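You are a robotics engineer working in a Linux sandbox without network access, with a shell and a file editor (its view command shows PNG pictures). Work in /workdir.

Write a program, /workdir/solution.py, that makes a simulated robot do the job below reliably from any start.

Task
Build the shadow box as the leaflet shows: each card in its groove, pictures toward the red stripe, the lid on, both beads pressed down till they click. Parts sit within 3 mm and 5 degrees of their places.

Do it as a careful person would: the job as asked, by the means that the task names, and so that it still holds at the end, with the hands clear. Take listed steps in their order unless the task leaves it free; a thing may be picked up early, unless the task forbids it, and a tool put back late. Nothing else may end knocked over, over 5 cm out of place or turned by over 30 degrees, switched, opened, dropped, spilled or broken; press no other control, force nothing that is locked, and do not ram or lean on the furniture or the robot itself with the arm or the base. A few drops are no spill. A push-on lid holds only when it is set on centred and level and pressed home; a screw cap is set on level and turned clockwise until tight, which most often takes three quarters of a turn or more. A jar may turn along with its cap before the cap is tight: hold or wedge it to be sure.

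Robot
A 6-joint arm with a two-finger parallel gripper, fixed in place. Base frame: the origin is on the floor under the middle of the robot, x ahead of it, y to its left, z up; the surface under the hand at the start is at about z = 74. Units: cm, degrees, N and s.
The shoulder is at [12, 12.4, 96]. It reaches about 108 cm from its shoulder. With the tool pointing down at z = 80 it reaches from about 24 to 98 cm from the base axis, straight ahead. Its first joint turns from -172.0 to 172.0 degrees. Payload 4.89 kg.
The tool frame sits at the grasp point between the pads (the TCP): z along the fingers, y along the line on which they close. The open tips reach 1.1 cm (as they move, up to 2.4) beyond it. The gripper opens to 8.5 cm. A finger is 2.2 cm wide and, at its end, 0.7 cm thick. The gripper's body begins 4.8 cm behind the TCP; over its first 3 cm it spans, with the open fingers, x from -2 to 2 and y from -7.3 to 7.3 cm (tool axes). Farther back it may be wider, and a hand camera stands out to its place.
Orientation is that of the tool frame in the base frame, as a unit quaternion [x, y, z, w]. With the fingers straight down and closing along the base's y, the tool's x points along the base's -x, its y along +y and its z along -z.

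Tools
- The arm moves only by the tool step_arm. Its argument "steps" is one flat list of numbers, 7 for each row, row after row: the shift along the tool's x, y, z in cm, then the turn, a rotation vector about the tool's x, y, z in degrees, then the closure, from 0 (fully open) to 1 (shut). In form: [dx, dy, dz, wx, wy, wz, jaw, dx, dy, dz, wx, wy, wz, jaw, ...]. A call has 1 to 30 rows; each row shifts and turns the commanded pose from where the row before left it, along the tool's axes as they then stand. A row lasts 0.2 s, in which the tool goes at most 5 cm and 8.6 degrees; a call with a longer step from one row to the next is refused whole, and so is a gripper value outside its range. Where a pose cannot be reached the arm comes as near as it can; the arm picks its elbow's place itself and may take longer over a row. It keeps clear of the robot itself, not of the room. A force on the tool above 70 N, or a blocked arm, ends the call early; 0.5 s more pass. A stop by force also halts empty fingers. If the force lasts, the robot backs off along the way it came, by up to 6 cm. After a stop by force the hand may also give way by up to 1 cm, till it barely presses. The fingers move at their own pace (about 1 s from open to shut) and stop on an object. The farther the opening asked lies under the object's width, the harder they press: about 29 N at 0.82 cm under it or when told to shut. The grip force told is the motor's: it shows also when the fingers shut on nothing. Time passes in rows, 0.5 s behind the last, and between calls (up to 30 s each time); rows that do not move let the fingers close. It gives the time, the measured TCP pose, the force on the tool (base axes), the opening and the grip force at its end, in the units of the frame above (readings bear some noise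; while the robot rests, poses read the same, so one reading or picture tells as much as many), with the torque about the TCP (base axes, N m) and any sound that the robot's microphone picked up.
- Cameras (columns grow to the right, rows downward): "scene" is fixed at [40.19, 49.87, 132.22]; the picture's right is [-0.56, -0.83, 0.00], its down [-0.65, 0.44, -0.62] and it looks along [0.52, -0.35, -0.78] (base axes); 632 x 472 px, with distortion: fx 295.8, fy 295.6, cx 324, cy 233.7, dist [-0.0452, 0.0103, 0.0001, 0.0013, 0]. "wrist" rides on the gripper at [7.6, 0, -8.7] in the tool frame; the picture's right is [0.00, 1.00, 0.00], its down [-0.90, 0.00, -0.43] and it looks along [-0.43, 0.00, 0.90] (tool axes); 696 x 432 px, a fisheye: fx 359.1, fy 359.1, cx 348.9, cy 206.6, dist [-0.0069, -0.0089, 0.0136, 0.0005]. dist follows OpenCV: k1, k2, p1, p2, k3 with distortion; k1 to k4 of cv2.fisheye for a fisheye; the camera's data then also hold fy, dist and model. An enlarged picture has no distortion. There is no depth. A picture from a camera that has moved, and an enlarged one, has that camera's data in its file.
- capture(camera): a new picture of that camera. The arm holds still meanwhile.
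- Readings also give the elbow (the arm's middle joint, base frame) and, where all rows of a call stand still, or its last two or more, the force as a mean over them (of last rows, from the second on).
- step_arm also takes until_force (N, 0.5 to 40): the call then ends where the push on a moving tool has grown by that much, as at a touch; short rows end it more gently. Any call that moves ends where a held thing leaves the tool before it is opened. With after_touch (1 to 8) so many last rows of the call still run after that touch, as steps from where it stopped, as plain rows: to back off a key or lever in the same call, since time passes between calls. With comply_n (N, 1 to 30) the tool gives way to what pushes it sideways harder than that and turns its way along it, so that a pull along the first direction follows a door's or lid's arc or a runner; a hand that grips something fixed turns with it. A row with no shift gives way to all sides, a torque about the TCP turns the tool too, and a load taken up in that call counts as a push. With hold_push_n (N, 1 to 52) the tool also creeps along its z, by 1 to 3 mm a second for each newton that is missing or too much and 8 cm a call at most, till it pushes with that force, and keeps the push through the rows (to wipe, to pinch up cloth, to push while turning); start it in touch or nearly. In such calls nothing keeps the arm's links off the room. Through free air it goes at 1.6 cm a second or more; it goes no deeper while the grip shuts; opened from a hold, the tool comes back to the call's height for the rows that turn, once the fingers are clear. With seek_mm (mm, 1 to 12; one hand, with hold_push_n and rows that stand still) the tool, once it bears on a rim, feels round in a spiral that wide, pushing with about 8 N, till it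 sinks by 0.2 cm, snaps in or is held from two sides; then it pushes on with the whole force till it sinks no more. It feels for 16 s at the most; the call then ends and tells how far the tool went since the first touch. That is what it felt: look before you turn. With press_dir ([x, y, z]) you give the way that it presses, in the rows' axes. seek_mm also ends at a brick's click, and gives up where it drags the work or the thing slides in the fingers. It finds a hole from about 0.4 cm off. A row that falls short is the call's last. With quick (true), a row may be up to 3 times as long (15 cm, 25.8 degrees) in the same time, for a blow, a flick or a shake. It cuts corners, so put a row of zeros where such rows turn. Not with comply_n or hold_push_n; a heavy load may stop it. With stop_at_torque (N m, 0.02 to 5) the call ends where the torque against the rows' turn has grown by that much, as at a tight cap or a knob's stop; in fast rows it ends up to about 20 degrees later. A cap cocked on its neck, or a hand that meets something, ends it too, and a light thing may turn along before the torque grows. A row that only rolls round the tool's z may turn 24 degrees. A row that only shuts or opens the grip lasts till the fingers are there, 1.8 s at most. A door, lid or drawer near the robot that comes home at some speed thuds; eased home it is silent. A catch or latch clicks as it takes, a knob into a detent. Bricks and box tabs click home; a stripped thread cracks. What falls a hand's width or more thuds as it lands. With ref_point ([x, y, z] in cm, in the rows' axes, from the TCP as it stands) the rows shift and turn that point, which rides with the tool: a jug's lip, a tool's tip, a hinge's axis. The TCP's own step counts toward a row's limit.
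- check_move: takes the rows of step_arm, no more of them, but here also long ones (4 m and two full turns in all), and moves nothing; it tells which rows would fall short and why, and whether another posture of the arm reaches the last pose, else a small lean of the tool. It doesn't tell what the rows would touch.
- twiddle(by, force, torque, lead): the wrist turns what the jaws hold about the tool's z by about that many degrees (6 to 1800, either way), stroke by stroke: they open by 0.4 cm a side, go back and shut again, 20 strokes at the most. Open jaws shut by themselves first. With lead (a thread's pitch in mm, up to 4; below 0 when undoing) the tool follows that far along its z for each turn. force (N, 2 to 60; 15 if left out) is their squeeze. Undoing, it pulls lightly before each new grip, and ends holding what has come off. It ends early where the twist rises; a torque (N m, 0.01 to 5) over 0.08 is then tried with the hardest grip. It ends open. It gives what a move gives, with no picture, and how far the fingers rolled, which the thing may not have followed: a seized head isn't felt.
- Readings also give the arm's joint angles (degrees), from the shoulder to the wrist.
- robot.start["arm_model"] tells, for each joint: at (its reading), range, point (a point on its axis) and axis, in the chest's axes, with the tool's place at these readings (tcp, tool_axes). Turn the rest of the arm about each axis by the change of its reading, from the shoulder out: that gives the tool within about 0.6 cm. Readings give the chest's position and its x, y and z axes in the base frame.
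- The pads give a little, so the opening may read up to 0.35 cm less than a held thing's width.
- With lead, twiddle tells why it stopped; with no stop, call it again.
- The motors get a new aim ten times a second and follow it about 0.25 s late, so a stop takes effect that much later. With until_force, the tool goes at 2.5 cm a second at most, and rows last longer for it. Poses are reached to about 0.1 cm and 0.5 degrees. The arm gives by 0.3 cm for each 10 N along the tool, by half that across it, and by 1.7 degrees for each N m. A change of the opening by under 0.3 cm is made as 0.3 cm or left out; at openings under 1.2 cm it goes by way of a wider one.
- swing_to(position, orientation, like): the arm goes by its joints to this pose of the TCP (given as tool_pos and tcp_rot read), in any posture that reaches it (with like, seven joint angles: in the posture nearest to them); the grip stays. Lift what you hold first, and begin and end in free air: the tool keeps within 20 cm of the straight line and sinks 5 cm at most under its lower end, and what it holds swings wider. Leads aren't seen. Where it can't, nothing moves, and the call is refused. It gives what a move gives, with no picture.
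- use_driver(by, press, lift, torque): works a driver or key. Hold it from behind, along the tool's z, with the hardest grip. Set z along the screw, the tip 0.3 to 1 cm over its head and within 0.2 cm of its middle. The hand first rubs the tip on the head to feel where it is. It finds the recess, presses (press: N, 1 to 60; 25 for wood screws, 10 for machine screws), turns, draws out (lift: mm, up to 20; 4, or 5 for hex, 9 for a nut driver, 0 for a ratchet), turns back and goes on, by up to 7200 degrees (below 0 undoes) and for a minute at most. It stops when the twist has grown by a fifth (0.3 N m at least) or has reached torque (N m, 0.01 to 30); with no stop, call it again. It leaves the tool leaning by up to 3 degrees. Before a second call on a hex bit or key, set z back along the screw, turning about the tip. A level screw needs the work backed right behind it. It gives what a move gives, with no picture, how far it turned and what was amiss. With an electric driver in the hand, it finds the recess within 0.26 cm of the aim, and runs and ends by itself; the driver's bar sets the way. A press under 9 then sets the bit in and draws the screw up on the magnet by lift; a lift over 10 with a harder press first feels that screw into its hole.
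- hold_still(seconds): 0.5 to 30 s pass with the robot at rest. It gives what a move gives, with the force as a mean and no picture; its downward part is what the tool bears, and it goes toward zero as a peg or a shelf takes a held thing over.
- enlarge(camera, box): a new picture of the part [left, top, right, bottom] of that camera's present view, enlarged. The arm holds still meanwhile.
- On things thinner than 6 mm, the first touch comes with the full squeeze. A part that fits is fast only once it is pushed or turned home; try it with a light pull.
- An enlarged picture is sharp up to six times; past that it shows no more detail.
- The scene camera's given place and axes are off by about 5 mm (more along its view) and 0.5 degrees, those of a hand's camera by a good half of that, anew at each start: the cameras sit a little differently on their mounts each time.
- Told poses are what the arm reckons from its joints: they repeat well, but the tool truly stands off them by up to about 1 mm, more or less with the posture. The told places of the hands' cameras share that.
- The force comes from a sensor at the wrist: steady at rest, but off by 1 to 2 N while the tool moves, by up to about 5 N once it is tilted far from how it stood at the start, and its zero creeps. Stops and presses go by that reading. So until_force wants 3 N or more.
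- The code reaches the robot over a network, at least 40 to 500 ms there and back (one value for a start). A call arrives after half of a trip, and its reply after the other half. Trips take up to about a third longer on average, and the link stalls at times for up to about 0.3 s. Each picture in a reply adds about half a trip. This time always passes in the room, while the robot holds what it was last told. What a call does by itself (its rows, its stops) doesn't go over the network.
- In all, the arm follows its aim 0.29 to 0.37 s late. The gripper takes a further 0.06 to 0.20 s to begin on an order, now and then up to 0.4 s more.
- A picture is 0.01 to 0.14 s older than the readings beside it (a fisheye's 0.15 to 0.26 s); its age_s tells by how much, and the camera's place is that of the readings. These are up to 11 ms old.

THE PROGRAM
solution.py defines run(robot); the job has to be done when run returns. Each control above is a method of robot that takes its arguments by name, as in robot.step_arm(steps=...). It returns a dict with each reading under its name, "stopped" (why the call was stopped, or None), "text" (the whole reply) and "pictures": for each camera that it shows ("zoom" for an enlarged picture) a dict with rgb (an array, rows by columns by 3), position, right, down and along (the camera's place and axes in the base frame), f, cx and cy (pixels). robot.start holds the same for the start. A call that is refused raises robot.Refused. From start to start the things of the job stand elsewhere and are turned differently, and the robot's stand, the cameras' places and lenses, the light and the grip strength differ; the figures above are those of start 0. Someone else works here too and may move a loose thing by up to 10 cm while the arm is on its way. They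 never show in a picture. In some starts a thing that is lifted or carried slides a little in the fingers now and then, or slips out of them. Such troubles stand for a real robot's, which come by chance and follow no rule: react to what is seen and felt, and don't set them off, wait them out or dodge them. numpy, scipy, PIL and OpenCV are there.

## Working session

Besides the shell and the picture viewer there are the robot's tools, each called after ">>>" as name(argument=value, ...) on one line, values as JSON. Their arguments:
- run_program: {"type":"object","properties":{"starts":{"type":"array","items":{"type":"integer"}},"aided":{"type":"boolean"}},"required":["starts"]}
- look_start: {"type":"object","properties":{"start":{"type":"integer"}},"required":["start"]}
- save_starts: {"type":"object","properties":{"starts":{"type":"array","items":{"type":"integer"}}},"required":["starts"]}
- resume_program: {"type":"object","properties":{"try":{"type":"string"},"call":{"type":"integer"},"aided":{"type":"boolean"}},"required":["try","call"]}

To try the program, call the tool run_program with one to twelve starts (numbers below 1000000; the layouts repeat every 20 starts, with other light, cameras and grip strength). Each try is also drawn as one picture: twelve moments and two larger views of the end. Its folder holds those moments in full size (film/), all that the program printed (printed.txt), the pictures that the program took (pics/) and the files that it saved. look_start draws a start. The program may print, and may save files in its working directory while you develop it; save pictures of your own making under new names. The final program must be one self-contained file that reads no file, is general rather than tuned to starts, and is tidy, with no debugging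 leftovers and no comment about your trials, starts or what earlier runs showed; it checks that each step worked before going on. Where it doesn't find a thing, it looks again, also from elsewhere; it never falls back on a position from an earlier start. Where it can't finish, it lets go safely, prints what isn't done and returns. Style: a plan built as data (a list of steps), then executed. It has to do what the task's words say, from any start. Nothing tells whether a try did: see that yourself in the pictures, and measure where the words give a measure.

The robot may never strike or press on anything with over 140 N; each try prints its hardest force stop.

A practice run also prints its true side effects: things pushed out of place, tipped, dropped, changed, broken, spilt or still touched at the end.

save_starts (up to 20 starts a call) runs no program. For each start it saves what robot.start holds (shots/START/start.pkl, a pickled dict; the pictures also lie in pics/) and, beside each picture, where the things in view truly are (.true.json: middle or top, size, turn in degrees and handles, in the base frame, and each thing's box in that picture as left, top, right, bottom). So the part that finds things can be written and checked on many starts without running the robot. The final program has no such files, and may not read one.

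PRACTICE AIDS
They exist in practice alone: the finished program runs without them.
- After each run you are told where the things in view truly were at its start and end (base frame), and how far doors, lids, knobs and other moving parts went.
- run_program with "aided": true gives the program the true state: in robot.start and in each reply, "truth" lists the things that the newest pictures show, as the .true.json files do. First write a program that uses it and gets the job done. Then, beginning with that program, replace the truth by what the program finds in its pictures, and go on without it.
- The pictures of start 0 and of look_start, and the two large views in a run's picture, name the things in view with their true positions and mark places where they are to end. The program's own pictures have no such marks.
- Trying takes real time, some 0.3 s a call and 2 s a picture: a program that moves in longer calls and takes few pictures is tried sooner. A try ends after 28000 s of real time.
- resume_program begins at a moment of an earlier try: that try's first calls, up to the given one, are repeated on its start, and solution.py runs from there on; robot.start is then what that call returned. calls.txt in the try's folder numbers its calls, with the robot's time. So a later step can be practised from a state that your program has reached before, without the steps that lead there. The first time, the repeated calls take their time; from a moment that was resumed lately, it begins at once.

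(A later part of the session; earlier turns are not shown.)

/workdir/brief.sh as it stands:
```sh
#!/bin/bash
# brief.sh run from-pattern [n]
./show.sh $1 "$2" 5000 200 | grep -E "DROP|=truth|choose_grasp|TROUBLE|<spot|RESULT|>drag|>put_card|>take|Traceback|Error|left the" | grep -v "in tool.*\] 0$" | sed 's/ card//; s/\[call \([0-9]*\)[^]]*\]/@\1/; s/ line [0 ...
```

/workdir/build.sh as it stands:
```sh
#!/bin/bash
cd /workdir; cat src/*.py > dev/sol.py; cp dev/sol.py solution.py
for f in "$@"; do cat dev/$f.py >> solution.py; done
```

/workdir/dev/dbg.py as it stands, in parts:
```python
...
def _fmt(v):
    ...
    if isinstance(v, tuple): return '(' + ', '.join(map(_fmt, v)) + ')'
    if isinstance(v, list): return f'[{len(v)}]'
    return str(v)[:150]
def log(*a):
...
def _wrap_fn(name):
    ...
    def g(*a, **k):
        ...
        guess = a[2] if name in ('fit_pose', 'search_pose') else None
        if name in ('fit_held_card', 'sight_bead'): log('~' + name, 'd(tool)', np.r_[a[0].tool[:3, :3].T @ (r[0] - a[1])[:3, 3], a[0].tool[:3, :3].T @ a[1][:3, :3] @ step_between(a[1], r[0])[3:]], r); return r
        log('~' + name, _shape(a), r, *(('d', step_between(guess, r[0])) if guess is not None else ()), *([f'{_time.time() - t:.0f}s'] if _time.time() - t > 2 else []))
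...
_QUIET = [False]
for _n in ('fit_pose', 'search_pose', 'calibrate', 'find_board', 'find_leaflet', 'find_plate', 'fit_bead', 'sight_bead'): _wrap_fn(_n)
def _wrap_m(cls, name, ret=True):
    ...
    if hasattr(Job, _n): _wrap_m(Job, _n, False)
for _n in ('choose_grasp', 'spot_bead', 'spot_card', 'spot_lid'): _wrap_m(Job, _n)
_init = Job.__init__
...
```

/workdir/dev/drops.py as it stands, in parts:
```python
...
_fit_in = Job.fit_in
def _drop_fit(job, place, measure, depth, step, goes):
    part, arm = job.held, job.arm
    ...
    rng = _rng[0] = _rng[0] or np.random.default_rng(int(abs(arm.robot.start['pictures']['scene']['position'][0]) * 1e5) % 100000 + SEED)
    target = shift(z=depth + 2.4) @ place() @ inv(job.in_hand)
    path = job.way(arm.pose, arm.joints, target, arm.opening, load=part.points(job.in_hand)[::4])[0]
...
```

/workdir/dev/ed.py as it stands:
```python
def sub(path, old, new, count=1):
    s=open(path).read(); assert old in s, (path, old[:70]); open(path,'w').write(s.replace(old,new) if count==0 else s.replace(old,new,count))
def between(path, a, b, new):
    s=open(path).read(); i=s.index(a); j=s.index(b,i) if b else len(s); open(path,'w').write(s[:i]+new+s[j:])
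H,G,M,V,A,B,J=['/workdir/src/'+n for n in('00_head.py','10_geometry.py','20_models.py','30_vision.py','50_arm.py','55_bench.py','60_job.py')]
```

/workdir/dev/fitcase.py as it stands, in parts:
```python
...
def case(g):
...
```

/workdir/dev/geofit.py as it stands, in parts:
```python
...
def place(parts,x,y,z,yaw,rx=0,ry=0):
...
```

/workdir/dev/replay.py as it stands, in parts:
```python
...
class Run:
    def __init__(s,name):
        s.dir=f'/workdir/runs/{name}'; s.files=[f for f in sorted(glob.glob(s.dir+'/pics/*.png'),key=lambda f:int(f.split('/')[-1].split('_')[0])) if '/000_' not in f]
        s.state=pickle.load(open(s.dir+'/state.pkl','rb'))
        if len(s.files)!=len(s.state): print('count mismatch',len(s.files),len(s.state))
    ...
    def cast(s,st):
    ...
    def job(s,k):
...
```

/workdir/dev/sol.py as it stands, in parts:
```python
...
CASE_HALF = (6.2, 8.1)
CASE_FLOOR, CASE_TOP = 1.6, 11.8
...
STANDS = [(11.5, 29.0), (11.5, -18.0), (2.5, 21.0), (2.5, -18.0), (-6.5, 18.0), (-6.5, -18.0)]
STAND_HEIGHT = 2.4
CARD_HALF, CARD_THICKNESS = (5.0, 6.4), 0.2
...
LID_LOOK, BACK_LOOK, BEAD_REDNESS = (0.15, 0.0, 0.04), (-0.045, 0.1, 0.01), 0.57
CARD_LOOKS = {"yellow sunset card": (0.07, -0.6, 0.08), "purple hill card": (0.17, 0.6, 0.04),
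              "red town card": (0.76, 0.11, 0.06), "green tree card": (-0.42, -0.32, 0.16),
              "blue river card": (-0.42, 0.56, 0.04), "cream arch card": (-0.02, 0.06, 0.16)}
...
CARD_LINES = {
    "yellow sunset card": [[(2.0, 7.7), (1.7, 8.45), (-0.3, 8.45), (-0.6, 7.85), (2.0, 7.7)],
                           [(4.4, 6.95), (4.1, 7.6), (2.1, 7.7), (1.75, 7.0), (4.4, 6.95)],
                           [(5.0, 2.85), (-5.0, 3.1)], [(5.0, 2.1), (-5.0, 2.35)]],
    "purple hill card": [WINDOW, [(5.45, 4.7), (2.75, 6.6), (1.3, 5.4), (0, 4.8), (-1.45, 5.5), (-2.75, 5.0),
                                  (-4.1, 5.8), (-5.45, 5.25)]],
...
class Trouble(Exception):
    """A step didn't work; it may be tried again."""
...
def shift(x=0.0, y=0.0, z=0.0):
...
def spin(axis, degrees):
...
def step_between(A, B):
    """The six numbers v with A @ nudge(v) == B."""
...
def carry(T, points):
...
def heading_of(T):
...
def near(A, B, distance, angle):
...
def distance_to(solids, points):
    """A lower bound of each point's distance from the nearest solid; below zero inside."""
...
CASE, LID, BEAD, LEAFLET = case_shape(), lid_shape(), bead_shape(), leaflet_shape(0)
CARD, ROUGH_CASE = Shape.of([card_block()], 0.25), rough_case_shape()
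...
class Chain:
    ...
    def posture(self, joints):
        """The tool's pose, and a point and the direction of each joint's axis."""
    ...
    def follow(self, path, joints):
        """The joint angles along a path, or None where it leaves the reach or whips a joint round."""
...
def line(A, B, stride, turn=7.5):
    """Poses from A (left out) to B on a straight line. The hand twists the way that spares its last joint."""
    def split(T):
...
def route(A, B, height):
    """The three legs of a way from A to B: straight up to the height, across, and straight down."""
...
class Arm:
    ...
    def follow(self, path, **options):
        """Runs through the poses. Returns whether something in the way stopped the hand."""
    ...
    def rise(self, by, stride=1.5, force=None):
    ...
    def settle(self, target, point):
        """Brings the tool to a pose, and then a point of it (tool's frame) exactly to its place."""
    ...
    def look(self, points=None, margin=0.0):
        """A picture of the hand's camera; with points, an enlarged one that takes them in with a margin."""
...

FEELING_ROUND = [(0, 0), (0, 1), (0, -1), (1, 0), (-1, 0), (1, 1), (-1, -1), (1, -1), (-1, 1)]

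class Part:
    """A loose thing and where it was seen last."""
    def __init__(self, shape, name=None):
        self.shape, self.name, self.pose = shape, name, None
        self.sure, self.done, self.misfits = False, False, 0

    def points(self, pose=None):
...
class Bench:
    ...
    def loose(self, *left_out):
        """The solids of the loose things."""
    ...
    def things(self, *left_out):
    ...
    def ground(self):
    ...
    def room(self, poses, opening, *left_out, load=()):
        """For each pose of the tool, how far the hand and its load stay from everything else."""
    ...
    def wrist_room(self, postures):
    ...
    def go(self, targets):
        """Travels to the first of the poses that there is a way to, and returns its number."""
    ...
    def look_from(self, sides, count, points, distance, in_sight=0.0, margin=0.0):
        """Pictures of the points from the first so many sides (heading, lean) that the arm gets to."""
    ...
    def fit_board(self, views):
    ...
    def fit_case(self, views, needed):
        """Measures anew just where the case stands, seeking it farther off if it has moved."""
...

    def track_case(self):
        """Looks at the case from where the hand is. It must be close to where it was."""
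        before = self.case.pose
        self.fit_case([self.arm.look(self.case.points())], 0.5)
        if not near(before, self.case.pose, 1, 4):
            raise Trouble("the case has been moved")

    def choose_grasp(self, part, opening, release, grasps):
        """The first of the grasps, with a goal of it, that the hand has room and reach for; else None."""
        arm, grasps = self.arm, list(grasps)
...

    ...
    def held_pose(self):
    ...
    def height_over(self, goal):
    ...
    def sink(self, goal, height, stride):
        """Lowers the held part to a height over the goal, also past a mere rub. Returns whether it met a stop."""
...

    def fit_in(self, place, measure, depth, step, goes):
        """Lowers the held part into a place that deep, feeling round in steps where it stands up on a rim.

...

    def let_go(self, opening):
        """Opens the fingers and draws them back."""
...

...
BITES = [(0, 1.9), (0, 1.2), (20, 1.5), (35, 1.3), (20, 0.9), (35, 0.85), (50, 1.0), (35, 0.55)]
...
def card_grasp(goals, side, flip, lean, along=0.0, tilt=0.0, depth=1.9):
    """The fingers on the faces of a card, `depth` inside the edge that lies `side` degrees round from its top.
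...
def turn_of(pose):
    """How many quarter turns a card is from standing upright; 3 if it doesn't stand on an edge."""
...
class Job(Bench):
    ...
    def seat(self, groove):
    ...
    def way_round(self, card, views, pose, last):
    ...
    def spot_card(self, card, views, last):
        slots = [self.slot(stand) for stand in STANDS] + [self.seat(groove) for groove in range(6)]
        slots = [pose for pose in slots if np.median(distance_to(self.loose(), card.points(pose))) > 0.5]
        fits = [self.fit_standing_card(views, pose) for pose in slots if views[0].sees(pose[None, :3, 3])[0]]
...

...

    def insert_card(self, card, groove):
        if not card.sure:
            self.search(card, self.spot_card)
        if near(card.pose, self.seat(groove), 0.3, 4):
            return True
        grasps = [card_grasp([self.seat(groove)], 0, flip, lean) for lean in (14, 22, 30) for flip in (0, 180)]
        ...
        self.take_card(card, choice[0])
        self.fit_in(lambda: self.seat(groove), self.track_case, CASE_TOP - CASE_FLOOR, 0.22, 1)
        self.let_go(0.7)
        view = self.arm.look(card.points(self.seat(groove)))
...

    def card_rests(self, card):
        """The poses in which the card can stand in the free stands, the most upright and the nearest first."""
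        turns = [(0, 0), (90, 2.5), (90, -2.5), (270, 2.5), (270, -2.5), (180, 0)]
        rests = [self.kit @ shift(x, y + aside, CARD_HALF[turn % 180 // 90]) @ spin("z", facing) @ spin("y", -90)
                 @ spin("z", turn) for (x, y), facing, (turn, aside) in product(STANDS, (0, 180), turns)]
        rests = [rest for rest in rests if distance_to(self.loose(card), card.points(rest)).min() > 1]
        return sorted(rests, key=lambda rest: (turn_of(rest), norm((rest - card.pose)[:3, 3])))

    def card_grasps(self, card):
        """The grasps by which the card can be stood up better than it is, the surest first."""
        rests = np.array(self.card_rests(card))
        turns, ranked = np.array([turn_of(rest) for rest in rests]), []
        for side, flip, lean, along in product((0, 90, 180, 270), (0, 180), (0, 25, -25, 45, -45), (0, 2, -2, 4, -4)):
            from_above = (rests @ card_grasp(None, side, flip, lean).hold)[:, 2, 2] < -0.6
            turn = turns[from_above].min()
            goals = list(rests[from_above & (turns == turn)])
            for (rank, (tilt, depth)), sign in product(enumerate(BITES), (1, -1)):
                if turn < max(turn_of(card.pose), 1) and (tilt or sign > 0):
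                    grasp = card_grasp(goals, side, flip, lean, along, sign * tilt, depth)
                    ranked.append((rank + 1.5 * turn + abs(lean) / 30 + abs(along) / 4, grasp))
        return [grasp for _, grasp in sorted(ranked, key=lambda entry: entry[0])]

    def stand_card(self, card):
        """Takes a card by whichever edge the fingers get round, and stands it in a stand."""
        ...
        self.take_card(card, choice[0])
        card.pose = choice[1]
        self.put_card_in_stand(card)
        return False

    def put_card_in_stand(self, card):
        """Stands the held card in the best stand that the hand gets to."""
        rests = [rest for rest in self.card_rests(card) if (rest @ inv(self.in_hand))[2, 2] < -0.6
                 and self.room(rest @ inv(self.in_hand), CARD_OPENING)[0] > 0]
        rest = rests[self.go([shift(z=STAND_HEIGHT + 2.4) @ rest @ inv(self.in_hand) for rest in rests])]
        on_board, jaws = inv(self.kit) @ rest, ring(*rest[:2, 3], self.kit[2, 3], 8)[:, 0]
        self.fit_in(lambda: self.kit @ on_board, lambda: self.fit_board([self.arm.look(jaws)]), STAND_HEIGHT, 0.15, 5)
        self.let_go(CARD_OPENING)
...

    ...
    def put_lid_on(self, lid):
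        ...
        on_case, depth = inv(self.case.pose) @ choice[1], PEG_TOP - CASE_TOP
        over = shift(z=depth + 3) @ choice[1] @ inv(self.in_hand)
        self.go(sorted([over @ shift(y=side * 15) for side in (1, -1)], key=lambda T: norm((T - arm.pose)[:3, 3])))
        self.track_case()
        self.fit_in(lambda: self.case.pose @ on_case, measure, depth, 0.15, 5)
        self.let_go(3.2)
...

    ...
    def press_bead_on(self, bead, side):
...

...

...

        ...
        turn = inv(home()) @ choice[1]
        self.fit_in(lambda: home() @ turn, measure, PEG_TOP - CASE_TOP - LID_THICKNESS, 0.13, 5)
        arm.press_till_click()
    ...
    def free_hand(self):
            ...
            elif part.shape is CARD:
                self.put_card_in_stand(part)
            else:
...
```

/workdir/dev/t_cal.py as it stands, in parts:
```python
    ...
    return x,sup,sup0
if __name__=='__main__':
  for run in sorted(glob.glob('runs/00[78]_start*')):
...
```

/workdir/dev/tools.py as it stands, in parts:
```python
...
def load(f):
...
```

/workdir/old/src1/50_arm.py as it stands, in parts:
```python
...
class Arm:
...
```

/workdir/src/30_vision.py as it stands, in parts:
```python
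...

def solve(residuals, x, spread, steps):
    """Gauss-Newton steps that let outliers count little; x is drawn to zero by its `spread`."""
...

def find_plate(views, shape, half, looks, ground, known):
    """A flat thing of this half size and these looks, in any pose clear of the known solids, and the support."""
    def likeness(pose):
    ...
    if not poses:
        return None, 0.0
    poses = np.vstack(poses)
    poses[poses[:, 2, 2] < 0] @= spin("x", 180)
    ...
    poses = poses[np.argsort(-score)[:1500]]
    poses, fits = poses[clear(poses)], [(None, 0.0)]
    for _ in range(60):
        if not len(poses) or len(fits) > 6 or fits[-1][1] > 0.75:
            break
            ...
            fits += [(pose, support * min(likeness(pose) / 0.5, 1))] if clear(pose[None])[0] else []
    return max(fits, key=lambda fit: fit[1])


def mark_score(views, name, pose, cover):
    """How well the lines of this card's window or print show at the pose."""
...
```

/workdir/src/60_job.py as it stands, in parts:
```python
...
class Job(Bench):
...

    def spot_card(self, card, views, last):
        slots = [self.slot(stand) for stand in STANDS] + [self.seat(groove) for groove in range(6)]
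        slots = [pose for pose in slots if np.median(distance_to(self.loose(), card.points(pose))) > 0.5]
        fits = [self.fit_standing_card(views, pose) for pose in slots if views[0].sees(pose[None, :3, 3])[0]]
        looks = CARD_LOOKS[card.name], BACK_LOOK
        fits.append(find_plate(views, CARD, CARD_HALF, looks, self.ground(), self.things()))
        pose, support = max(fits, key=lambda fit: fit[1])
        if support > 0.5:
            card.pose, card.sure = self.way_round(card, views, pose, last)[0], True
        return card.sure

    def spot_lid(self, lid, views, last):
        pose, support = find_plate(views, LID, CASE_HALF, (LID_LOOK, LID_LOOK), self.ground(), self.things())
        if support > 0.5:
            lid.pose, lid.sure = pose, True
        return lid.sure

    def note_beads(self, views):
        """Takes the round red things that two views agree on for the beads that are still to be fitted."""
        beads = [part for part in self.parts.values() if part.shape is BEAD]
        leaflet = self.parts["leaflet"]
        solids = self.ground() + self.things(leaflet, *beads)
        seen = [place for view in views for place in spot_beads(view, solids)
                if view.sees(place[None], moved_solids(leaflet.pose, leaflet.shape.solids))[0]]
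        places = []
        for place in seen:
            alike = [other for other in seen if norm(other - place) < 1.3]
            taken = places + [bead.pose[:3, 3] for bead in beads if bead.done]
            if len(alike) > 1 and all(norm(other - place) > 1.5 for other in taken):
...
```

```bash
cd /workdir && PYTHONPATH=dev:$PYTHONPATH python - <<'E'
from ed import *
sub(B,"FEELING_ROUND = [(0, 0), (0, 1),","FEELING_ROUND = [(0, 0), (0, 0), (0, 1),")
sub(B,"self.sure, self.done, self.misfits = False, False, 0","self.sure, self.done = False, False")
between(B,"    def fit_in","    def let_go",'''    def fit_in(self, place, measure, depth, step):
        """Lowers the held part into a place that deep, feeling round in steps where it stands up on a rim.

        Before each go, `measure` looks from just above; `place` tells the pose that the part is to have.
        """
        for x, y in FEELING_ROUND:
            self.go([shift(z=depth + HOVER) @ place() @ inv(self.in_hand)])
            measure()
            goal = shift(*self.kit[:3, :3] @ (step * x, step * y, 0)) @ place()
            foot = carry(inv(goal), [*goal[:2, 3], self.held.points(goal)[:, 2].min()])
            self.arm.settle(shift(z=depth + HOVER - 0.8) @ goal @ inv(self.in_hand), carry(self.in_hand, foot))
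            legs = [(depth - 1, 0.12), (1.5, 0.5)] * (depth > 3) + [(-1, 0.1)]
            any(self.sink(goal, height, stride) for height, stride in legs)
            if self.height_over(goal) < min(depth - 0.5, 2.5):
                return
            slid = max(self.height_over(goal) - depth, 0)
            self.in_hand = inv(self.arm.pose) @ shift(z=-slid) @ self.held_pose()
            self.arm.rise(depth + HOVER - self.height_over(goal), 0.7)
        raise Trouble("it doesn't go into its place")

''')
sub(B,"FEELING_ROUND = [","HOVER = 3.0\nFEELING_ROUND = [")
between(B,"    def track_case","    def choose_grasp",'''    def track_case(self):
        """Looks at the case from where the hand is, and returns that view. The case must be close to where it was."""
        before, view = self.case.pose, self.arm.look(np.vstack([self.case.points(), self.arm.pose[:3, 3]]))
        self.fit_case([view], 0.5)
        if not near(before, self.case.pose, 1, 4):
            raise Trouble("the case has been moved")
        return view

''')
sub(J,"        self.fit_in(lambda: self.seat(groove), self.track_case, CASE_TOP - CASE_FLOOR, 0.22, 1)\n","        self.fit_in(lambda: self.seat(groove), measure, CASE_TOP - CASE_FLOOR, 0.2)\n")
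sub(J,'''    def insert_card(self, card, groove):
''','''    def insert_card(self, card, groove):
        def measure():
            self.in_hand = inv(self.arm.pose) @ sight_held_card(self.track_case(), self.held_pose())

''')
sub(J,"STAND_HEIGHT, 0.15, 5)","STAND_HEIGHT, 0.15)")
sub(J,"shift(z=STAND_HEIGHT + 2.4)","shift(z=STAND_HEIGHT + HOVER)")
sub(J,"depth, 0.15, 5)","depth, 0.15)")
sub(J,"shift(z=depth + 3) @ choice[1]","shift(z=depth + HOVER) @ choice[1]")
sub(J,"0.13, 5)","0.13)")
sub(J,'''            self.in_hand = inv(self.arm.pose) @ sight_held_card(self.track_case(), self.held_pose())
''','''            pose = sight_held_card(self.track_case(), self.held_pose())
            self.in_hand = inv(self.arm.pose) @ pose
''')
sub('dev/drops.py',"depth, step, goes):","depth, step):")
import re
s=open('dev/drops.py').read().replace("depth, step, goes)","depth, step)").replace("depth + 2.4","depth + HOVER"); open('dev/drops.py','w').write(s)
sub('dev/dbg.py',"if name in ('fit_held_card', 'sight_bead'): log(","if name == 'sight_held_card': log('~' + name, step_between(a[1], r)); return r\n        if name in ('sight_bead',): log(")
sub('dev/dbg.py',"'fit_bead', 'sight_bead'): _wrap_fn","'fit_bead', 'sight_bead', 'sight_held_card'): _wrap_fn")
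E
./build.sh dbg; cat dev/t_drop.py; ./brief.sh 018_start6 DROP 70
```

```text
from replay import *
import sys,re,sol
fp=sol.find_plate; sp=sol.Job.fit_standing_card
def f1(*a):
    r=fp(*a); print('   plate',None if r[0] is None else (inv(j.kit)@r[0])[:3,3],round(r[1],2)); return r
def f2(s,v,g):
    r=sp(s,v,g); print(f'({(inv(j.kit)@g)[0,3]:.1f},{(inv(j.kit)@g)[1,3]:.0f}):{r[1]:.2f}',end=' '); return r
sol.find_plate=f1; sol.Job.fit_standing_card=f2
for name in sys.argv[1:]:
    R=Run(name); n=len(R.state); j=R.job(n)
    card=j.parts[re.search(r'DROP (.*? card)',open(R.dir+'/printed.txt').read()).group(1)]
    true=re.search(r'  at (.*)',open(R.dir+'/printed.txt').read()).group(1)
    last,card.pose=card.pose,None; j.parts["leaflet"].pose=find_leaflet(View(load(R.files[1]),8.5,cast=R.cast(R.state[2])),R.state[2]["kit"])[0]
    views=[R.view(k) for k in range(n-3,n+1)]
    t0=time.time(); j.fit_board(views); ok=j.spot_card(card,views,last)
    print(name,card.name,'true',true,f'{time.time()-t0:.0f}s')
    if ok:
        K=inv(j.kit)@card.pose; print('   found',K[:3,3],'x',K[:3,0],'z',K[:3,2],np.round([(mark_score(views,card.name,card.pose@f,j.things(card)),look_score(views,card.pose@f,CARD_HALF,(CARD_LOOKS[card.name],BACK_LOOK),j.things(card))) for f in FLIPS],2).tolist())
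DROP yellow sunset 13 16 <[4.9 -0.08 19.32] r[0.4 -89.7 0.2]>
!!TROUBLE forced drop @55
=truth yellow sunse [13.55 14.73 1.07] -81.00 110
=truth red end bead [10.25 15.13 1.07] -145.00 0
<spot_card True <[13.43 14.72 1.03] r[0.7 20.5 9.3]> 12s
<choose_grasp (G[-4. 6.7 1.57]z[0 -0.64 -0.77]x[-1. 0 0], <[11.5 26.5 6.4] r[69.3 69.3 69.3]>)
>take yellow sunset @79
>put_card_in_stand yellow sunset @87
=truth yellow sunse [11.56 26.72 11.17] 105.00 89
=truth yellow sunse [11.66 26.87 6.47] 0.00 90
<spot_card True <[11.5 26.93 6.43] r[69.1 69.4 69.4]> 12s
<choose_grasp (G[5.27 1.01 -1.14]z[-0.74 -0.42 0.52]x[0.35 -0.91 -0.24], <[11.5 29. 5.] r[0 -90. 0]>) 25s
>take yellow sunset @121
!!TROUBLE it is caught @136
=truth yellow sunse [11.94 26.82 6.47] -89.00 90
=truth red town car [3.04 21.01 5.07] -90.00 0
=truth blue river c [-6.05 17.99 5.07] -90.00 0
=truth red end bead [10.55 15.02 1.07] -146.00 0
=truth red end bead [-2.06 24.4 1.07] 150.00 0
=truth grooved case [0.38 0 6.77] -90.00 0
=truth shadow box p [3.38 0.01 0.67] -90.00 0
<spot_card True <[11.41 26.88 6.47] r[68.2 70.9 70.5]> 20s
<choose_grasp (G[5.27 3.01 -1.14]z[-0.74 -0.42 0.52]x[0.35 -0.91 -0.24], <[11.5 29. 5.] r[127.3 0 127.3]>) 23s
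>take yellow sunset @158
!!TROUBLE it is caught @170
=truth yellow sunse [11.65 26.71 6.47] -178.00 90
=truth purple hill [11.77 -17.99 5.07] -90.00 0
=truth green tree c [2.77 -18.06 5.07] -90.00 0
=truth blue river c [-6.19 17.98 5.07] -90.00 0
=truth cream arch c [-6.23 -18.02 5.07] -90.00 0
<spot_card True <[11.41 26.78 6.45] r[68.4 70.8 70.8]> 21s
<choose_grasp (G[4.88 1.7 -0.87]z[-0.58 -0.71 0.41]x[0.58 -0.71 -0.41], <[11.5 29. 5.] r[127.3 0 127.3]>) 31s
>take yellow sunset @192
!!TROUBLE it is caught @207
=truth yellow sunse [11.91 26.68 6.47] 1.00 90
=truth red town car [2.96 20.99 5.07] -91.00 0
=truth blue river c [-6.01 18.01 5.07] -91.00 0
=truth red end bead [10.52 15.06 1.07] -146.00 0
=truth red end bead [-2.07 24.44 1.07] 150.00 0
=truth grooved case [0.46 -0.03 6.77] -91.00 0
=truth shadow box p [3.46 -0.01 0.67] -91.00 0
<spot_card True <[2.54 21.02 5.07] r[-0.2 90.1 0.]> 24s
<choose_grasp (G[-1.01 7.33 -1.17]z[0.42 -0.85 0.31]x[-0.91 -0.4 0.14], <[11.5 26.5 6.4] r[69.3 69.3 69.3]>)
>take yellow sunset @229
>put_card_in_stand yellow sunset @240
=truth yellow sunse [11.32 26.85 6.47] -179.00 90
=truth red town car [11.22 26.45 11.37] 179.00 90
=truth red end bead [9.88 15.13 1.07] -146.00 0
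=truth red end bead [-2.75 24.35 1.07] 150.00 0
=truth yellow sunse [11.42 26.85 6.47] 177.00 90
=truth red town car [11.32 26.55 11.37] 174.00 90
=truth yellow sunse [11.77 26.77 6.47] 180.00 90
=truth red town car [11.58 26.47 11.27] -154.00 90
=truth red town car [11.58 26.56 11.27] 158.00 90
=truth grooved case [0.1 -0.01 6.77] -90.00 0
!!TROUBLE it doesn't go into its place @291
>put_card_in_stand yellow sunset @292
=truth yellow sunse [11.49 21.85 6.47] 0.00 90
=truth red town car [11.66 27.45 10.77] 87.00 80
=truth red town car [11.67 27.33 10.77] 88.00 81
=truth red town car [11.67 27.44 10.77] 85.00 81
=truth red town car [11.59 27.3 10.87] 83.00 81
!!TROUBLE it doesn't go into its place @363
=truth red town car [11.88 29.32 7.57] -87.00 106
<spot_card True <[11.46 21.89 6.43] r[-68.9 68.6 -69.3]> 23s
<choose_grasp (G[5.7 -6.2 0.]z[-0.71 0.71 0]x[0.71 0.71 0], <[11.5 29. 5.] r[0 -90. 0]>) 10s
>take yellow sunset @388
>put_card_in_stand yellow sunset @399
=truth yellow sunse [11.6 28.98 9.87] 90.00 180
=truth red town car [17.1 29.12 3.77] -171.00 104
```

```bash
cd /workdir && grep -n "pic\|spot_card\|choose_grasp\|>take\|>stand" runs/018_start6/log.txt | awk '/\.pic/{p=$NF;next}{print p,$0}' | cut -c1-120 | sed -n 1,14p; cd dev; cat > t_tmp3.py <<'E'
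from replay import *
import collections,sys
R=Run('018_start6'); k=int(sys.argv[1]); j=R.job(k); card=j.parts['yellow sunset card']; arm=j.arm
print((inv(j.kit)@card.pose), j.kit[:3,3], heading_of(j.kit), (inv(j.kit)@j.parts['leaflet'].pose)[:3,3])
q=arm.chain.follow(line(arm.chain.posture(arm.joints)[0],arm.pose,2),arm.joints); print(q and q[-1])
ang=np.array(arm.reading['joint angles']); ang[arm.chain.used]=q[-1]; arm.reading['joint angles']=ang
G=j.card_grasps(card); print(len(G))
for g in G:
    if abs(g.pose[2,2])>0.01: continue
    P=card.pose@g.pose; room=j.room(P,1.8,card)[0]; why='room %.2f'%room
    if room>0.03:
        before=card.pose@g.before; app=line(before,P,0.7)
        goals=[goal for goal in g.goals if j.room(goal@g.hold,1.8,card)[0]>0]
        why=f'approach {j.room([before]+app,1.8,card).min():.2f} goals {len(goals)}/{len(g.goals)}'
        way=goals and j.way(arm.pose,arm.joints,before,1.8)
        why+=f' way {bool(way)}'
        if goals and not way:
            p=sum(route(arm.pose,before,j.kit[2,3]+32),[]); q=arm.chain.follow([arm.pose]+p,arm.joints)
            why+=f' follow {bool(q)} '+(f'wrist {j.wrist_room(q[::-2]):.1f}' if q else '')
        if way:
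            ps=arm.chain.follow(app,way[1]); why+=f' app {bool(ps)} '+str([bool(j.way(app[-1],ps[-1],goal@g.hold,1.8,card,load=card.points(inv(g.hold))[::4])) for goal in goals[:6]] if ps else '')
        if abs(g.pose[0,3]-5.5)<0.8 or abs(abs(g.pose[1,3])-6.8)<0.8 : print(g.pose[:3,3],'z',(j.kit[:3,:3].T@P[:3,2]),'x',(j.kit[:3,:3].T@P[:3,0]),why)
E

```

```text
.pic14 34:  <choose_grasp (G[5.43 0.58 0.  ]z[-0.97 -0.24 -0.  ]x[-0.24  0.97 -0.  ], <[4.76 0.03 6.6 ] r[ -0. -90.  -0.
.pic14 35:  >take yellow sunset card [call 41 t=80.7]
.pic19 51:    <spot_card True <[13.43 14.72  1.03] r[ 0.7 20.5  9.3]> 12s
.pic19 52:  >stand_card yellow sunset card [call 70 t=136.8]
.pic22 58:    <choose_grasp (G[-4.    6.7   1.57]z[-0.   -0.64 -0.77]x[-1.  0. -0.], <[11.5 26.5  6.4] r[69.3 69.3 69.3]
.pic22 59:    >take yellow sunset card [call 79 t=161.3]
.pic28 78:    <spot_card True <[11.5  26.93  6.43] r[69.1 69.4 69.4]> 12s
.pic28 79:  >stand_card yellow sunset card [call 112 t=223.9]
.pic31 85:    <choose_grasp (G[ 5.27  1.01 -1.14]z[-0.74 -0.42  0.52]x[ 0.35 -0.91 -0.24], <[11.5 29.   5. ] r[ -0. -90.
.pic31 86:    >take yellow sunset card [call 121 t=250.5]
.pic36 108:    <spot_card True <[11.41 26.88  6.47] r[68.2 70.9 70.5]> 20s
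.pic36 109:  >stand_card yellow sunset card [call 149 t=309.4]
.pic39 115:    <choose_grasp (G[ 5.27  3.01 -1.14]z[-0.74 -0.42  0.52]x[ 0.35 -0.91 -0.24], <[11.5 29.   5. ] r[127.3  -
.pic39 116:    >take yellow sunset card [call 158 t=335.3]
```

```bash
cd /workdir/dev; python t_tmp3.py 31 | cut -c1-170 | head -50
```

```text
[[-0.   -0.    1.   11.5 ]
 [ 1.    0.    0.   26.93]
 [-0.    1.    0.    6.43]
 [ 0.    0.    0.    1.  ]] [54.82 22.97 75.03] -0.06468573604045216 [20.78  4.83 -1.14]
[ 43.59  42.91  55.19  98.36 114.79  88.57]
980
[5.5 0.  0. ] z [ 0. -1.  0.] x [-0.  0.  1.] approach 0.12 goals 2/2 way False follow False 
[5.5 2.  0. ] z [ 0. -1.  0.] x [-0.  0.  1.] approach 2.12 goals 2/2 way False follow False 
[5.28 1.01 0.  ] z [ 0.   -0.91 -0.42] x [ 0.   -0.42  0.91] approach 3.03 goals 2/2 way False follow False 
[ 5.28  1.01 -0.  ] z [ 0.   -0.91 -0.42] x [-0.    0.42 -0.91] approach 0.70 goals 2/2 way False follow False 
[6.2 0.  0. ] z [ 0. -1.  0.] x [-0.  0.  1.] approach 0.12 goals 2/2 way False follow False 
[5.5 4.  0. ] z [ 0. -1.  0.] x [-0.  0.  1.] approach 3.22 goals 2/2 way False follow False 
[5.28 3.01 0.  ] z [ 0.   -0.91 -0.42] x [ 0.   -0.42  0.91] approach 4.54 goals 2/2 way False follow False 
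[ 5.28 -0.99  0.  ] z [ 0.   -0.91 -0.42] x [ 0.   -0.42  0.91] approach 1.03 goals 2/2 way False follow False 
[ 5.28  3.01 -0.  ] z [ 0.   -0.91 -0.42] x [-0.    0.42 -0.91] approach 2.06 goals 2/2 way False follow False 
[6.2 2.  0. ] z [ 0. -1.  0.] x [-0.  0.  1.] approach 2.12 goals 2/2 way False follow False 
[4.8 1.7 0. ] z [ 0.   -0.71 -0.71] x [ 0.   -0.71  0.71] approach 3.26 goals 2/2 way False follow False 
[ 4.8  1.7 -0. ] z [ 0.   -0.71 -0.71] x [-0.    0.71 -0.71] approach 3.26 goals 2/2 way False follow False 
[1.7 6.2 0. ] z [ 0.   -0.71 -0.71] x [ 0.   -0.71  0.71] approach 3.89 goals 2/2 way False follow False 
[1.7 6.2 0. ] z [ 0.   -0.71 -0.71] x [-0.    0.71 -0.71] approach 3.89 goals 2/2 way False follow False 
[5.98 1.01 0.  ] z [ 0.   -0.91 -0.42] x [ 0.   -0.42  0.91] approach 3.03 goals 2/2 way False follow False 
[5.28 5.01 0.  ] z [ 0.   -0.91 -0.42] x [ 0.   -0.42  0.91] approach 5.22 goals 2/2 way False follow False 
[ 5.28 -2.99  0.  ] z [ 0.   -0.91 -0.42] x [ 0.   -0.42  0.91] approach -0.05 goals 2/2 way False follow False 
[ 5.98  1.01 -0.  ] z [ 0.   -0.91 -0.42] x [-0.    0.42 -0.91] approach 1.11 goals 2/2 way False follow False 
[ 5.28  5.01 -0.  ] z [ 0.   -0.91 -0.42] x [-0.    0.42 -0.91] approach 4.06 goals 2/2 way False follow False 
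[6.2 4.  0. ] z [ 0. -1.  0.] x [-0.  0.  1.] approach 3.62 goals 2/2 way False follow False 
[4.8 3.7 0. ] z [ 0.   -0.71 -0.71] x [ 0.   -0.71  0.71] approach 4.58 goals 2/2 way False follow False 
[ 4.8 -0.3  0. ] z [ 0.   -0.71 -0.71] x [ 0.   -0.71  0.71] approach 1.26 goals 2/2 way False follow False 
[ 4.8  3.7 -0. ] z [ 0.   -0.71 -0.71] x [-0.    0.71 -0.71] approach 4.58 goals 2/2 way False follow False 
[ 4.8 -0.3 -0. ] z [ 0.   -0.71 -0.71] x [-0.    0.71 -0.71] approach 1.26 goals 2/2 way False follow False 
[-0.3  6.2  0. ] z [ 0.   -0.71 -0.71] x [ 0.   -0.71  0.71] approach 3.85 goals 0/2 way False
[3.7 6.2 0. ] z [ 0.   -0.71 -0.71] x [ 0.   -0.71  0.71] approach 4.52 goals 2/2 way False follow False 
[-0.3  6.2  0. ] z [ 0.   -0.71 -0.71] x [-0.    0.71 -0.71] approach 3.85 goals 0/2 way False
[3.7 6.2 0. ] z [ 0.   -0.71 -0.71] x [-0.    0.71 -0.71] approach 4.52 goals 2/2 way False follow False 
[5.98 3.01 0.  ] z [ 0.   -0.91 -0.42] x [ 0.   -0.42  0.91] approach 4.85 goals 2/2 way False follow False 
[ 5.98 -0.99  0.  ] z [ 0.   -0.91 -0.42] x [ 0.   -0.42  0.91] approach 1.03 goals 2/2 way False follow False 
[ 5.98  3.01 -0.  ] z [ 0.   -0.91 -0.42] x [-0.    0.42 -0.91] approach 2.06 goals 2/2 way False follow False 
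[5.5 1.7 0. ] z [ 0.   -0.71 -0.71] x [ 0.   -0.71  0.71] approach 3.26 goals 2/2 way False follow False 
[4.8 5.7 0. ] z [ 0.   -0.71 -0.71] x [ 0.   -0.71  0.71] approach 4.58 goals 2/2 way False follow False 
[ 4.8 -2.3  0. ] z [ 0.   -0.71 -0.71] x [ 0.   -0.71  0.71] approach -0.05 goals 2/2 way False follow False 
[ 5.5  1.7 -0. ] z [ 0.   -0.71 -0.71] x [-0.    0.71 -0.71] approach 3.26 goals 2/2 way False follow False 
[ 4.8  5.7 -0. ] z [ 0.   -0.71 -0.71] x [-0.    0.71 -0.71] approach 4.58 goals 2/2 way False follow False 
[ 4.8 -2.3 -0. ] z [ 0.   -0.71 -0.71] x [-0.    0.71 -0.71] approach -0.05 goals 2/2 way False follow False 
[1.7 6.9 0. ] z [ 0.   -0.71 -0.71] x [ 0.   -0.71  0.71] approach 4.52 goals 2/2 way False follow False 
[-2.3  6.2  0. ] z [ 0.   -0.71 -0.71] x [ 0.   -0.71  0.71] approach 3.85 goals 0/2 way False
[5.7 6.2 0. ] z [ 0.   -0.71 -0.71] x [ 0.   -0.71  0.71] approach 5.14 goals 2/2 way False follow False 
[1.7 6.9 0. ] z [ 0.   -0.71 -0.71] x [-0.    0.71 -0.71] approach 4.52 goals 2/2 way False follow False 
[-2.3  6.2  0. ] z [ 0.   -0.71 -0.71] x [-0.    0.71 -0.71] approach 3.85 goals 0/2 way False
[5.7 6.2 0. ] z [ 0.   -0.71 -0.71] x [-0.    0.71 -0.71] approach 5.14 goals 2/2 way False follow False 
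[5.98 5.01 0.  ] z [ 0.   -0.91 -0.42] x [ 0.   -0.42  0.91] approach 5.77 goals 2/2 way False follow False 
```

```bash
cd /workdir && PYTHONPATH=dev:$PYTHONPATH python - <<'E'
from ed import *
between(J,"    def card_rests","    def stand_card",'''    def card_rests(self, card):
        """The poses in which the card can stand in the free stands, the most upright and the handiest first."""
        turns = [(0, 0), (90, 2.5), (90, -2.5), (270, 2.5), (270, -2.5), (180, 0)]
        rests = [self.kit @ shift(x, y + aside, CARD_HALF[turn % 180 // 90]) @ spin("z", facing) @ spin("y", -90)
                 @ spin("z", turn) for (x, y), facing, (turn, aside) in product(STANDS, (0, 180), turns)]
        rests = [rest for rest in rests if distance_to(self.loose(card), card.points(rest)).min() > 1]
        return sorted(rests, key=lambda T: (turn_of(T), norm(carry(T, (20, 0, 0))) + norm((T - card.pose)[:3, 3]) / 2))

    def card_grasps(self, card):
        """The grasps by which the card can be stood up better than it is, or at least otherwise; the surest first."""
        rests = np.array([rest for rest in self.card_rests(card) if not near(rest, card.pose, 6, 10)])
        turns, present, ranked = np.array([turn_of(rest) for rest in rests]), turn_of(card.pose), []
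        for side, flip, lean, along in product((0, 90, 180, 270), (0, 180), (0, 25, -25, 45, -45), (0, 2, -2, 4, -4)):
            from_above = (rests @ card_grasp(None, side, flip, lean).hold)[:, 2, 2] < -0.6
            turn = turns[from_above].min(initial=4)
            goals = list(rests[from_above & (turns == turn)])
            for (rank, (tilt, depth)), sign in product(enumerate(BITES), (1, -1)):
                if turn <= present and (present == 3 if tilt else sign > 0):
                    grasp = card_grasp(goals, side, flip, lean, along, sign * tilt, depth)
                    ranked.append((rank + 1.5 * turn + 9 * (turn == present) + abs(lean) / 30 + abs(along) / 4, grasp))
        return [grasp for _, grasp in sorted(ranked, key=lambda entry: entry[0])]

''')
sub(J,"        card.pose = choice[1]\n        self.put_card_in_stand(card)\n","        self.put_card_in_stand(card, [choice[1]] + self.card_rests(card))\n")
sub(J,'''    def put_card_in_stand(self, card):
        """Stands the held card in the best stand that the hand gets to."""
        rests = [rest for rest in self.card_rests(card) if''','''    def put_card_in_stand(self, card, rests):
        """Stands the held card in the first of these poses that the hand gets to."""
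        rests = [rest for rest in rests if''')
sub(J,"self.put_card_in_stand(part)","self.put_card_in_stand(part, self.card_rests(part))")
sub(J,"if np.median(distance_to(self.loose(), card.points(pose))) > 0.5]","if np.median(distance_to(self.loose(self.case), card.points(pose))) > 1]")
E
./build.sh dbg; cd dev; cat > t_spot.py <<'E'
from replay import *
import re,sys,os,sol
from multiprocessing import Pool
def calls(pats):
    for pat in pats:
      for d in sorted(glob.glob('/workdir/runs/'+pat)):
        if not os.path.exists(d+'/state.pkl'): continue
        pics=[];name=None
        for l in open(d+'/log.txt'):
            l=l.strip()
            if l.startswith('.pic'): pics.append(int(l[4:]))
            elif l.startswith('>search'): pics=[]; name=re.match(r'>search (.*?) \[call',l).group(1); first=True
            elif l.startswith('<spot_card') and pics:
                yield d.split('/')[-1],name,pics; pics=[]
def f(c):
    run,name,pics=c; R=Run(run); j=R.job(pics[-1]); card=j.parts[name]; card.pose=None; j.held=None
    j.parts["leaflet"].pose=find_leaflet(View(load(R.files[1]),8.5,cast=R.cast(R.state[2])),R.state[2]["kit"])[0]
    last=[s['poses'][name] for s in R.state[:pics[0]] if s['poses'][name] is not None][-1]
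    views=[R.view(k) for k in pics]; j.fit_board(views); ok=j.spot_card(card,views,last)
    tr=[t for k in range(pics[0]-1,len(R.state)) for t in R.state[k]['truth'] or [] if t['name']==name][:1]
    s=f'{run[-9:]} {pics[-1]} {name[:6]} true {carry(inv(j.kit),tr[0]["centre"]).round(1) if tr else None} t{tr and tr[0]["tilt"]}'
    if ok:
        err=norm(card.pose[:3,3]-tr[0]['centre']) if tr else 99
        P=card.pose; card.pose=None; sc=[]
        for n in CARD_LINES:
            c2=Part(CARD,n); sc.append(j.way_round(c2,views,P,None)[1])
        s+=f' err {err:.1f} {(inv(j.kit)@P)[:3,3].round(1) if err>1 else ""} own {sc[list(CARD_LINES).index(name)]:.2f} all {np.round(sc,2)} look {look_score(views,P,CARD_HALF,(CARD_LOOKS[name],BACK_LOOK),j.things()):.2f}'
    return s
if __name__=='__main__':
    for s in Pool(2).imap(f,list(calls(sys.argv[1:]))): print(s,flush=True)
E
time OMP_NUM_THREADS=1 OPENBLAS_NUM_THREADS=1 timeout 570 python t_spot.py '018_start*' '017_start*'
```

```text
8_start10 19 yellow true [11.5 28.9  5. ] t0 err 0.2  own 1.07 all [1.07 0.18 0.18 0.   0.07 0.2 ] look 0.62
8_start10 27 purple true [  7.1 -17.8   4.4] t66 err 0.2  own 1.16 all [0.57 1.16 0.82 0.74 0.82 0.58] look 0.85
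8_start10 36 purple true [ 11.5 -17.9   5. ] t0 err 0.2  own 1.12 all [0.22 1.12 0.55 0.35 0.53 0.34] look 0.56
8_start10 44 red to true [ 2.5 20.7  5. ] t0 err 0.2  own 1.07 all [0.03 0.55 1.07 0.27 0.44 0.47] look 0.56
8_start10 52 green  true [ -1.9 -17.8   4.3] t67 err 0.2  own 1.13 all [0.71 0.86 0.81 1.13 0.82 0.62] look 0.86
8_start10 61 green  true [  2.5 -16.9   6.4] t90 err 0.2  own 0.97 all [0.01 0.44 0.45 0.97 0.44 0.09] look 0.55
8_start10 70 green  true [  2.5 -17.9   5. ] t0 err 0.2  own 1.04 all [0.27 0.48 0.45 1.04 0.48 0.21] look 0.52
8_start10 83 green  true [  2.5 -17.8   5. ] t0 err 0.2  own 1.04 all [0.25 0.49 0.45 1.04 0.5  0.21] look 0.52
8_start10 94 green  true [  2.5 -18.4   5. ] t0 err 0.2  own 1.05 all [0.28 0.48 0.45 1.05 0.49 0.24] look 0.52
8_start10 102 blue r true [-2.8  0.3  6.6] t0 err 0.8  own 0.81 all [0.36 0.46 0.43 0.35 0.81 0.66] look 0.41
8_start10 106 blue r true [-2.8  0.3  6.6] t0 err 0.3  own 0.87 all [0.33 0.5  0.44 0.37 0.87 0.7 ] look 0.37
8_start10 110 blue r true [-2.7  0.3  6.6] t0
8_start10 114 blue r true [-2.8  0.3  6.6] t0
8_start10 118 blue r true [-2.7  0.3  6.6] t0
8_start10 122 blue r true [-2.7  0.3  6.6] t0 err 1.0  own 0.81 all [0.32 0.42 0.43 0.49 0.81 0.64] look 0.48
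8_start10 130 blue r true [-2.7  0.3  6.6] t0 err 0.3  own 0.91 all [0.44 0.49 0.47 0.35 0.91 0.68] look 0.38
8_start10 134 blue r true [-2.8  0.3  6.6] t0 err 0.3  own 0.86 all [0.35 0.52 0.43 0.34 0.86 0.69] look 0.37
8_start10 138 blue r true [-2.7  0.3  6.6] t0
8_start10 142 blue r true [-2.8  0.2  6.6] t0 err 25.1 [21.2 -7.   6.9] own 0.54 all [0.41 0.51 0.54 0.53 0.54 0.6 ] look 0.59
8_start10 149 blue r true [-2.7  0.3  6.6] t0
8_start10 153 blue r true [-2.7  0.3  6.6] t0
8_start10 157 blue r true [-2.7  0.3  6.6] t0 err 0.3  own 0.87 all [0.36 0.5  0.43 0.34 0.87 0.67] look 0.37
8_start10 161 blue r true [-2.7  0.3  6.6] t0 err 25.2 [21.4 -6.9  6.8] own 0.54 all [0.4  0.5  0.53 0.52 0.54 0.6 ] look 0.59
8_start10 168 blue r true [-2.7  0.3  6.6] t0
8_start10 172 blue r true [-2.7  0.3  6.6] t0
8_start10 176 blue r true [-2.8  0.3  6.6] t0 err 0.0  own 0.86 all [0.35 0.42 0.35 0.29 0.86 0.63] look 0.51
8_start10 180 blue r true [-2.8  0.3  6.6] t0 err 26.0 [22.2 -6.9  6.1] own 0.59 all [0.4  0.57 0.59 0.59 0.59 0.69] look 0.65
8_start10 187 blue r true [-2.7  0.3  6.6] t0
8_start10 194 blue r true [-2.7  0.3  6.6] t0
8_start10 198 blue r true [-2.7  0.3  6.6] t0
8_start10 202 blue r true [-2.8  0.3  6.6] t0 err 0.4  own 0.85 all [0.34 0.43 0.39 0.31 0.85 0.64] look 0.46
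8_start10 206 blue r true [-2.8  0.3  6.6] t0 err 25.3 [21.5 -6.8  6.6] own 0.56 all [0.42 0.54 0.57 0.56 0.56 0.63] look 0.62
8_start10 213 blue r true [-2.7  0.3  6.6] t0
8_start10 217 blue r true [-2.7  0.3  6.6] t0
8_start10 221 blue r true [-2.7  0.3  6.6] t0 err 0.2  own 0.95 all [0.35 0.51 0.46 0.35 0.95 0.65] look 0.44
8_start10 225 blue r true [-2.8  0.2  6.6] t0 err 25.1 [21.3 -6.9  6.8] own 0.56 all [0.4  0.53 0.56 0.56 0.56 0.6 ] look 0.60
8_start10 233 cream  true [ -6.4 -17.9   5. ] t0 err 18.8 [-2.7  0.5  6.6] own 0.68 all [0.32 0.54 0.43 0.38 0.86 0.68] look 0.00
18_start2 19 yellow true [11.5 28.9  5.1] t1 err 0.2  own 1.01 all [ 1.01  0.17  0.18 -0.01  0.06  0.22] look 0.53
18_start2 27 purple true [  7.9 -14.3   4.6] t27
18_start2 31 purple true [  7.8 -14.3   4.6] t27 err 15.6 [3.2 0.5 6.2] own 0.29 all [0.59 0.29 0.18 0.17 0.2  0.36] look 0.00
real	9m30.033s
user	0m0.844s
sys	0m0.159s
```

```bash
cd /workdir && PYTHONPATH=dev:$PYTHONPATH python - <<'E'
from ed import *
between(J,"    def spot_card","    def note_beads",'''    def spot_card(self, card, views, last):
        """Seeks the card in the free stands and grooves and wherever else it may have come to rest."""
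        def free(poses):
            return [pose for pose in poses if views[0].sees(pose[None, :3, 3])[0]
                    and np.median(distance_to(self.loose(self.case), card.points(pose))) > 1]

        fits = [self.fit_standing_card(views, pose) for pose in free(map(self.slot, STANDS))]
        fits += self.find_flat(views, CARD, CARD_HALF, (CARD_LOOKS[card.name], BACK_LOOK))
        found = [self.way_round(card, views, pose, last) for pose, support in fits if support > 0.5]
        seated = [self.way_round(card, views, pose, last) for pose in free(map(self.seat, range(6)))]
        pose, likeness = max(found + [fit for fit in seated if fit[1] > 0.7], key=score_of, default=(None, 0))
        if likeness > 0.4:
            card.pose, card.sure = pose, True
        return card.sure

    def spot_lid(self, lid, views, last):
        pose, support = max(self.find_flat(views, LID, CASE_HALF, (LID_LOOK, LID_LOOK)), key=score_of, default=(None, 0))
        if support > 0.5:
            lid.pose, lid.sure = pose, True
        return lid.sure

    def find_flat(self, views, shape, half, looks):
        """Fits of a flat thing that rests on something; the leaflet's pictures don't."""
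        bearers = self.ground() + self.things(self.parts["leaflet"])
        return [fit for fit in find_plates(views, shape, half, looks, self.ground(), self.things())
                if distance_to(bearers, carry(fit[0], shape.points)).min() < 0.6]

''')
sub(V,'''def find_plate(views, shape, half, looks, ground, known):
    """A flat thing of this half size and these looks, in any pose clear of the known solids, and the support."""''','''def find_plates(views, shape, half, looks, ground, known):
    """Poses, with their support, of a flat thing of this half size and these looks, clear of the known solids."""''')
sub(V,"        return None, 0.0\n    poses = np.vstack(poses)","        return []\n    poses = np.vstack(poses)")
sub(V,"poses, fits = poses[clear(poses)], [(None, 0.0)]","poses, fits = poses[clear(poses)], []")
sub(V,"len(fits) > 6 or fits[-1][1] > 0.75:","len(fits) > 5 or any(support > 0.75 for _, support in fits):")
sub(V,"    return max(fits, key=lambda fit: fit[1])\n\n\ndef mark_score","    return fits\n\n\ndef mark_score")
sub(V,"def solve(","def score_of(fit):\n    return fit[1]\n\n\ndef solve(")
for p in (V,B,J):
    s=open(p).read().replace("key=lambda fit: fit[1])","key=score_of)"); open(p,'w').write(s)
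between(J,"    def insert_card","    def card_rests",'''    def insert_card(self, card, groove):
        def measure():
            pose = sight_held_card(self.track_case(), self.held_pose())
            self.in_hand = inv(self.arm.pose) @ pose

        if not card.sure:
            self.search(card, self.spot_card)
        if near(card.pose, self.seat(groove), 1, 4):
            return self.check_card(card, groove, self.look_from(CLOSE_SIDES, 2, self.case.points(), 29))
        grasps = [card_grasp([self.seat(groove)], 0, flip, lean) for lean in (14, 22, 30) for flip in (0, 180)]
        choice = turn_of(card.pose) == 0 and self.choose_grasp(card, CARD_OPENING, 0.7, grasps)
        if not choice:
            return self.stand_card(card)
        self.take_card(card, choice[0])
        self.fit_in(lambda: self.seat(groove), measure, CASE_TOP - CASE_FLOOR, 0.2)
        self.let_go(0.7)
        return self.check_card(card, groove, [self.arm.look(self.case.points())])

    def check_card(self, card, groove, views):
        """Whether the views show the card all the way down in its groove."""
        self.fit_case(views, 0.4)
        card.pose, support = fit_pose(views, CARD, self.seat(groove), [0.1] * 6, (7, 5, 3, 2), self.things(card))
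        card.sure = support > 0.3
        return card.sure and near(card.pose, self.seat(groove), 0.3, 4)

''')
sub('dev/dbg.py',"'find_plate', ","")
sub('dev/dbg.py',"for _n in ('choose_grasp',","for _n in ('choose_grasp', 'find_flat',")
sub('dev/dbg.py',"    if isinstance(v, list): return f'[{len(v)}]'","    if isinstance(v, list): return f'[{len(v)}]' + ''.join(f' {_fmt(e[0])[:22]} {e[1]:.2f}' for e in v if isinstance(e, tuple))")
E
grep -n "score_of" src/*.py | wc -l; sed -n '/running the plan/,$p' src/60_job.py | head -5
```

```text
5
    # ---- running the plan

    def free_hand(self):
        """After a trouble: puts down what is still held, or notes where it was lost."""
        arm, part = self.arm, self.held
```

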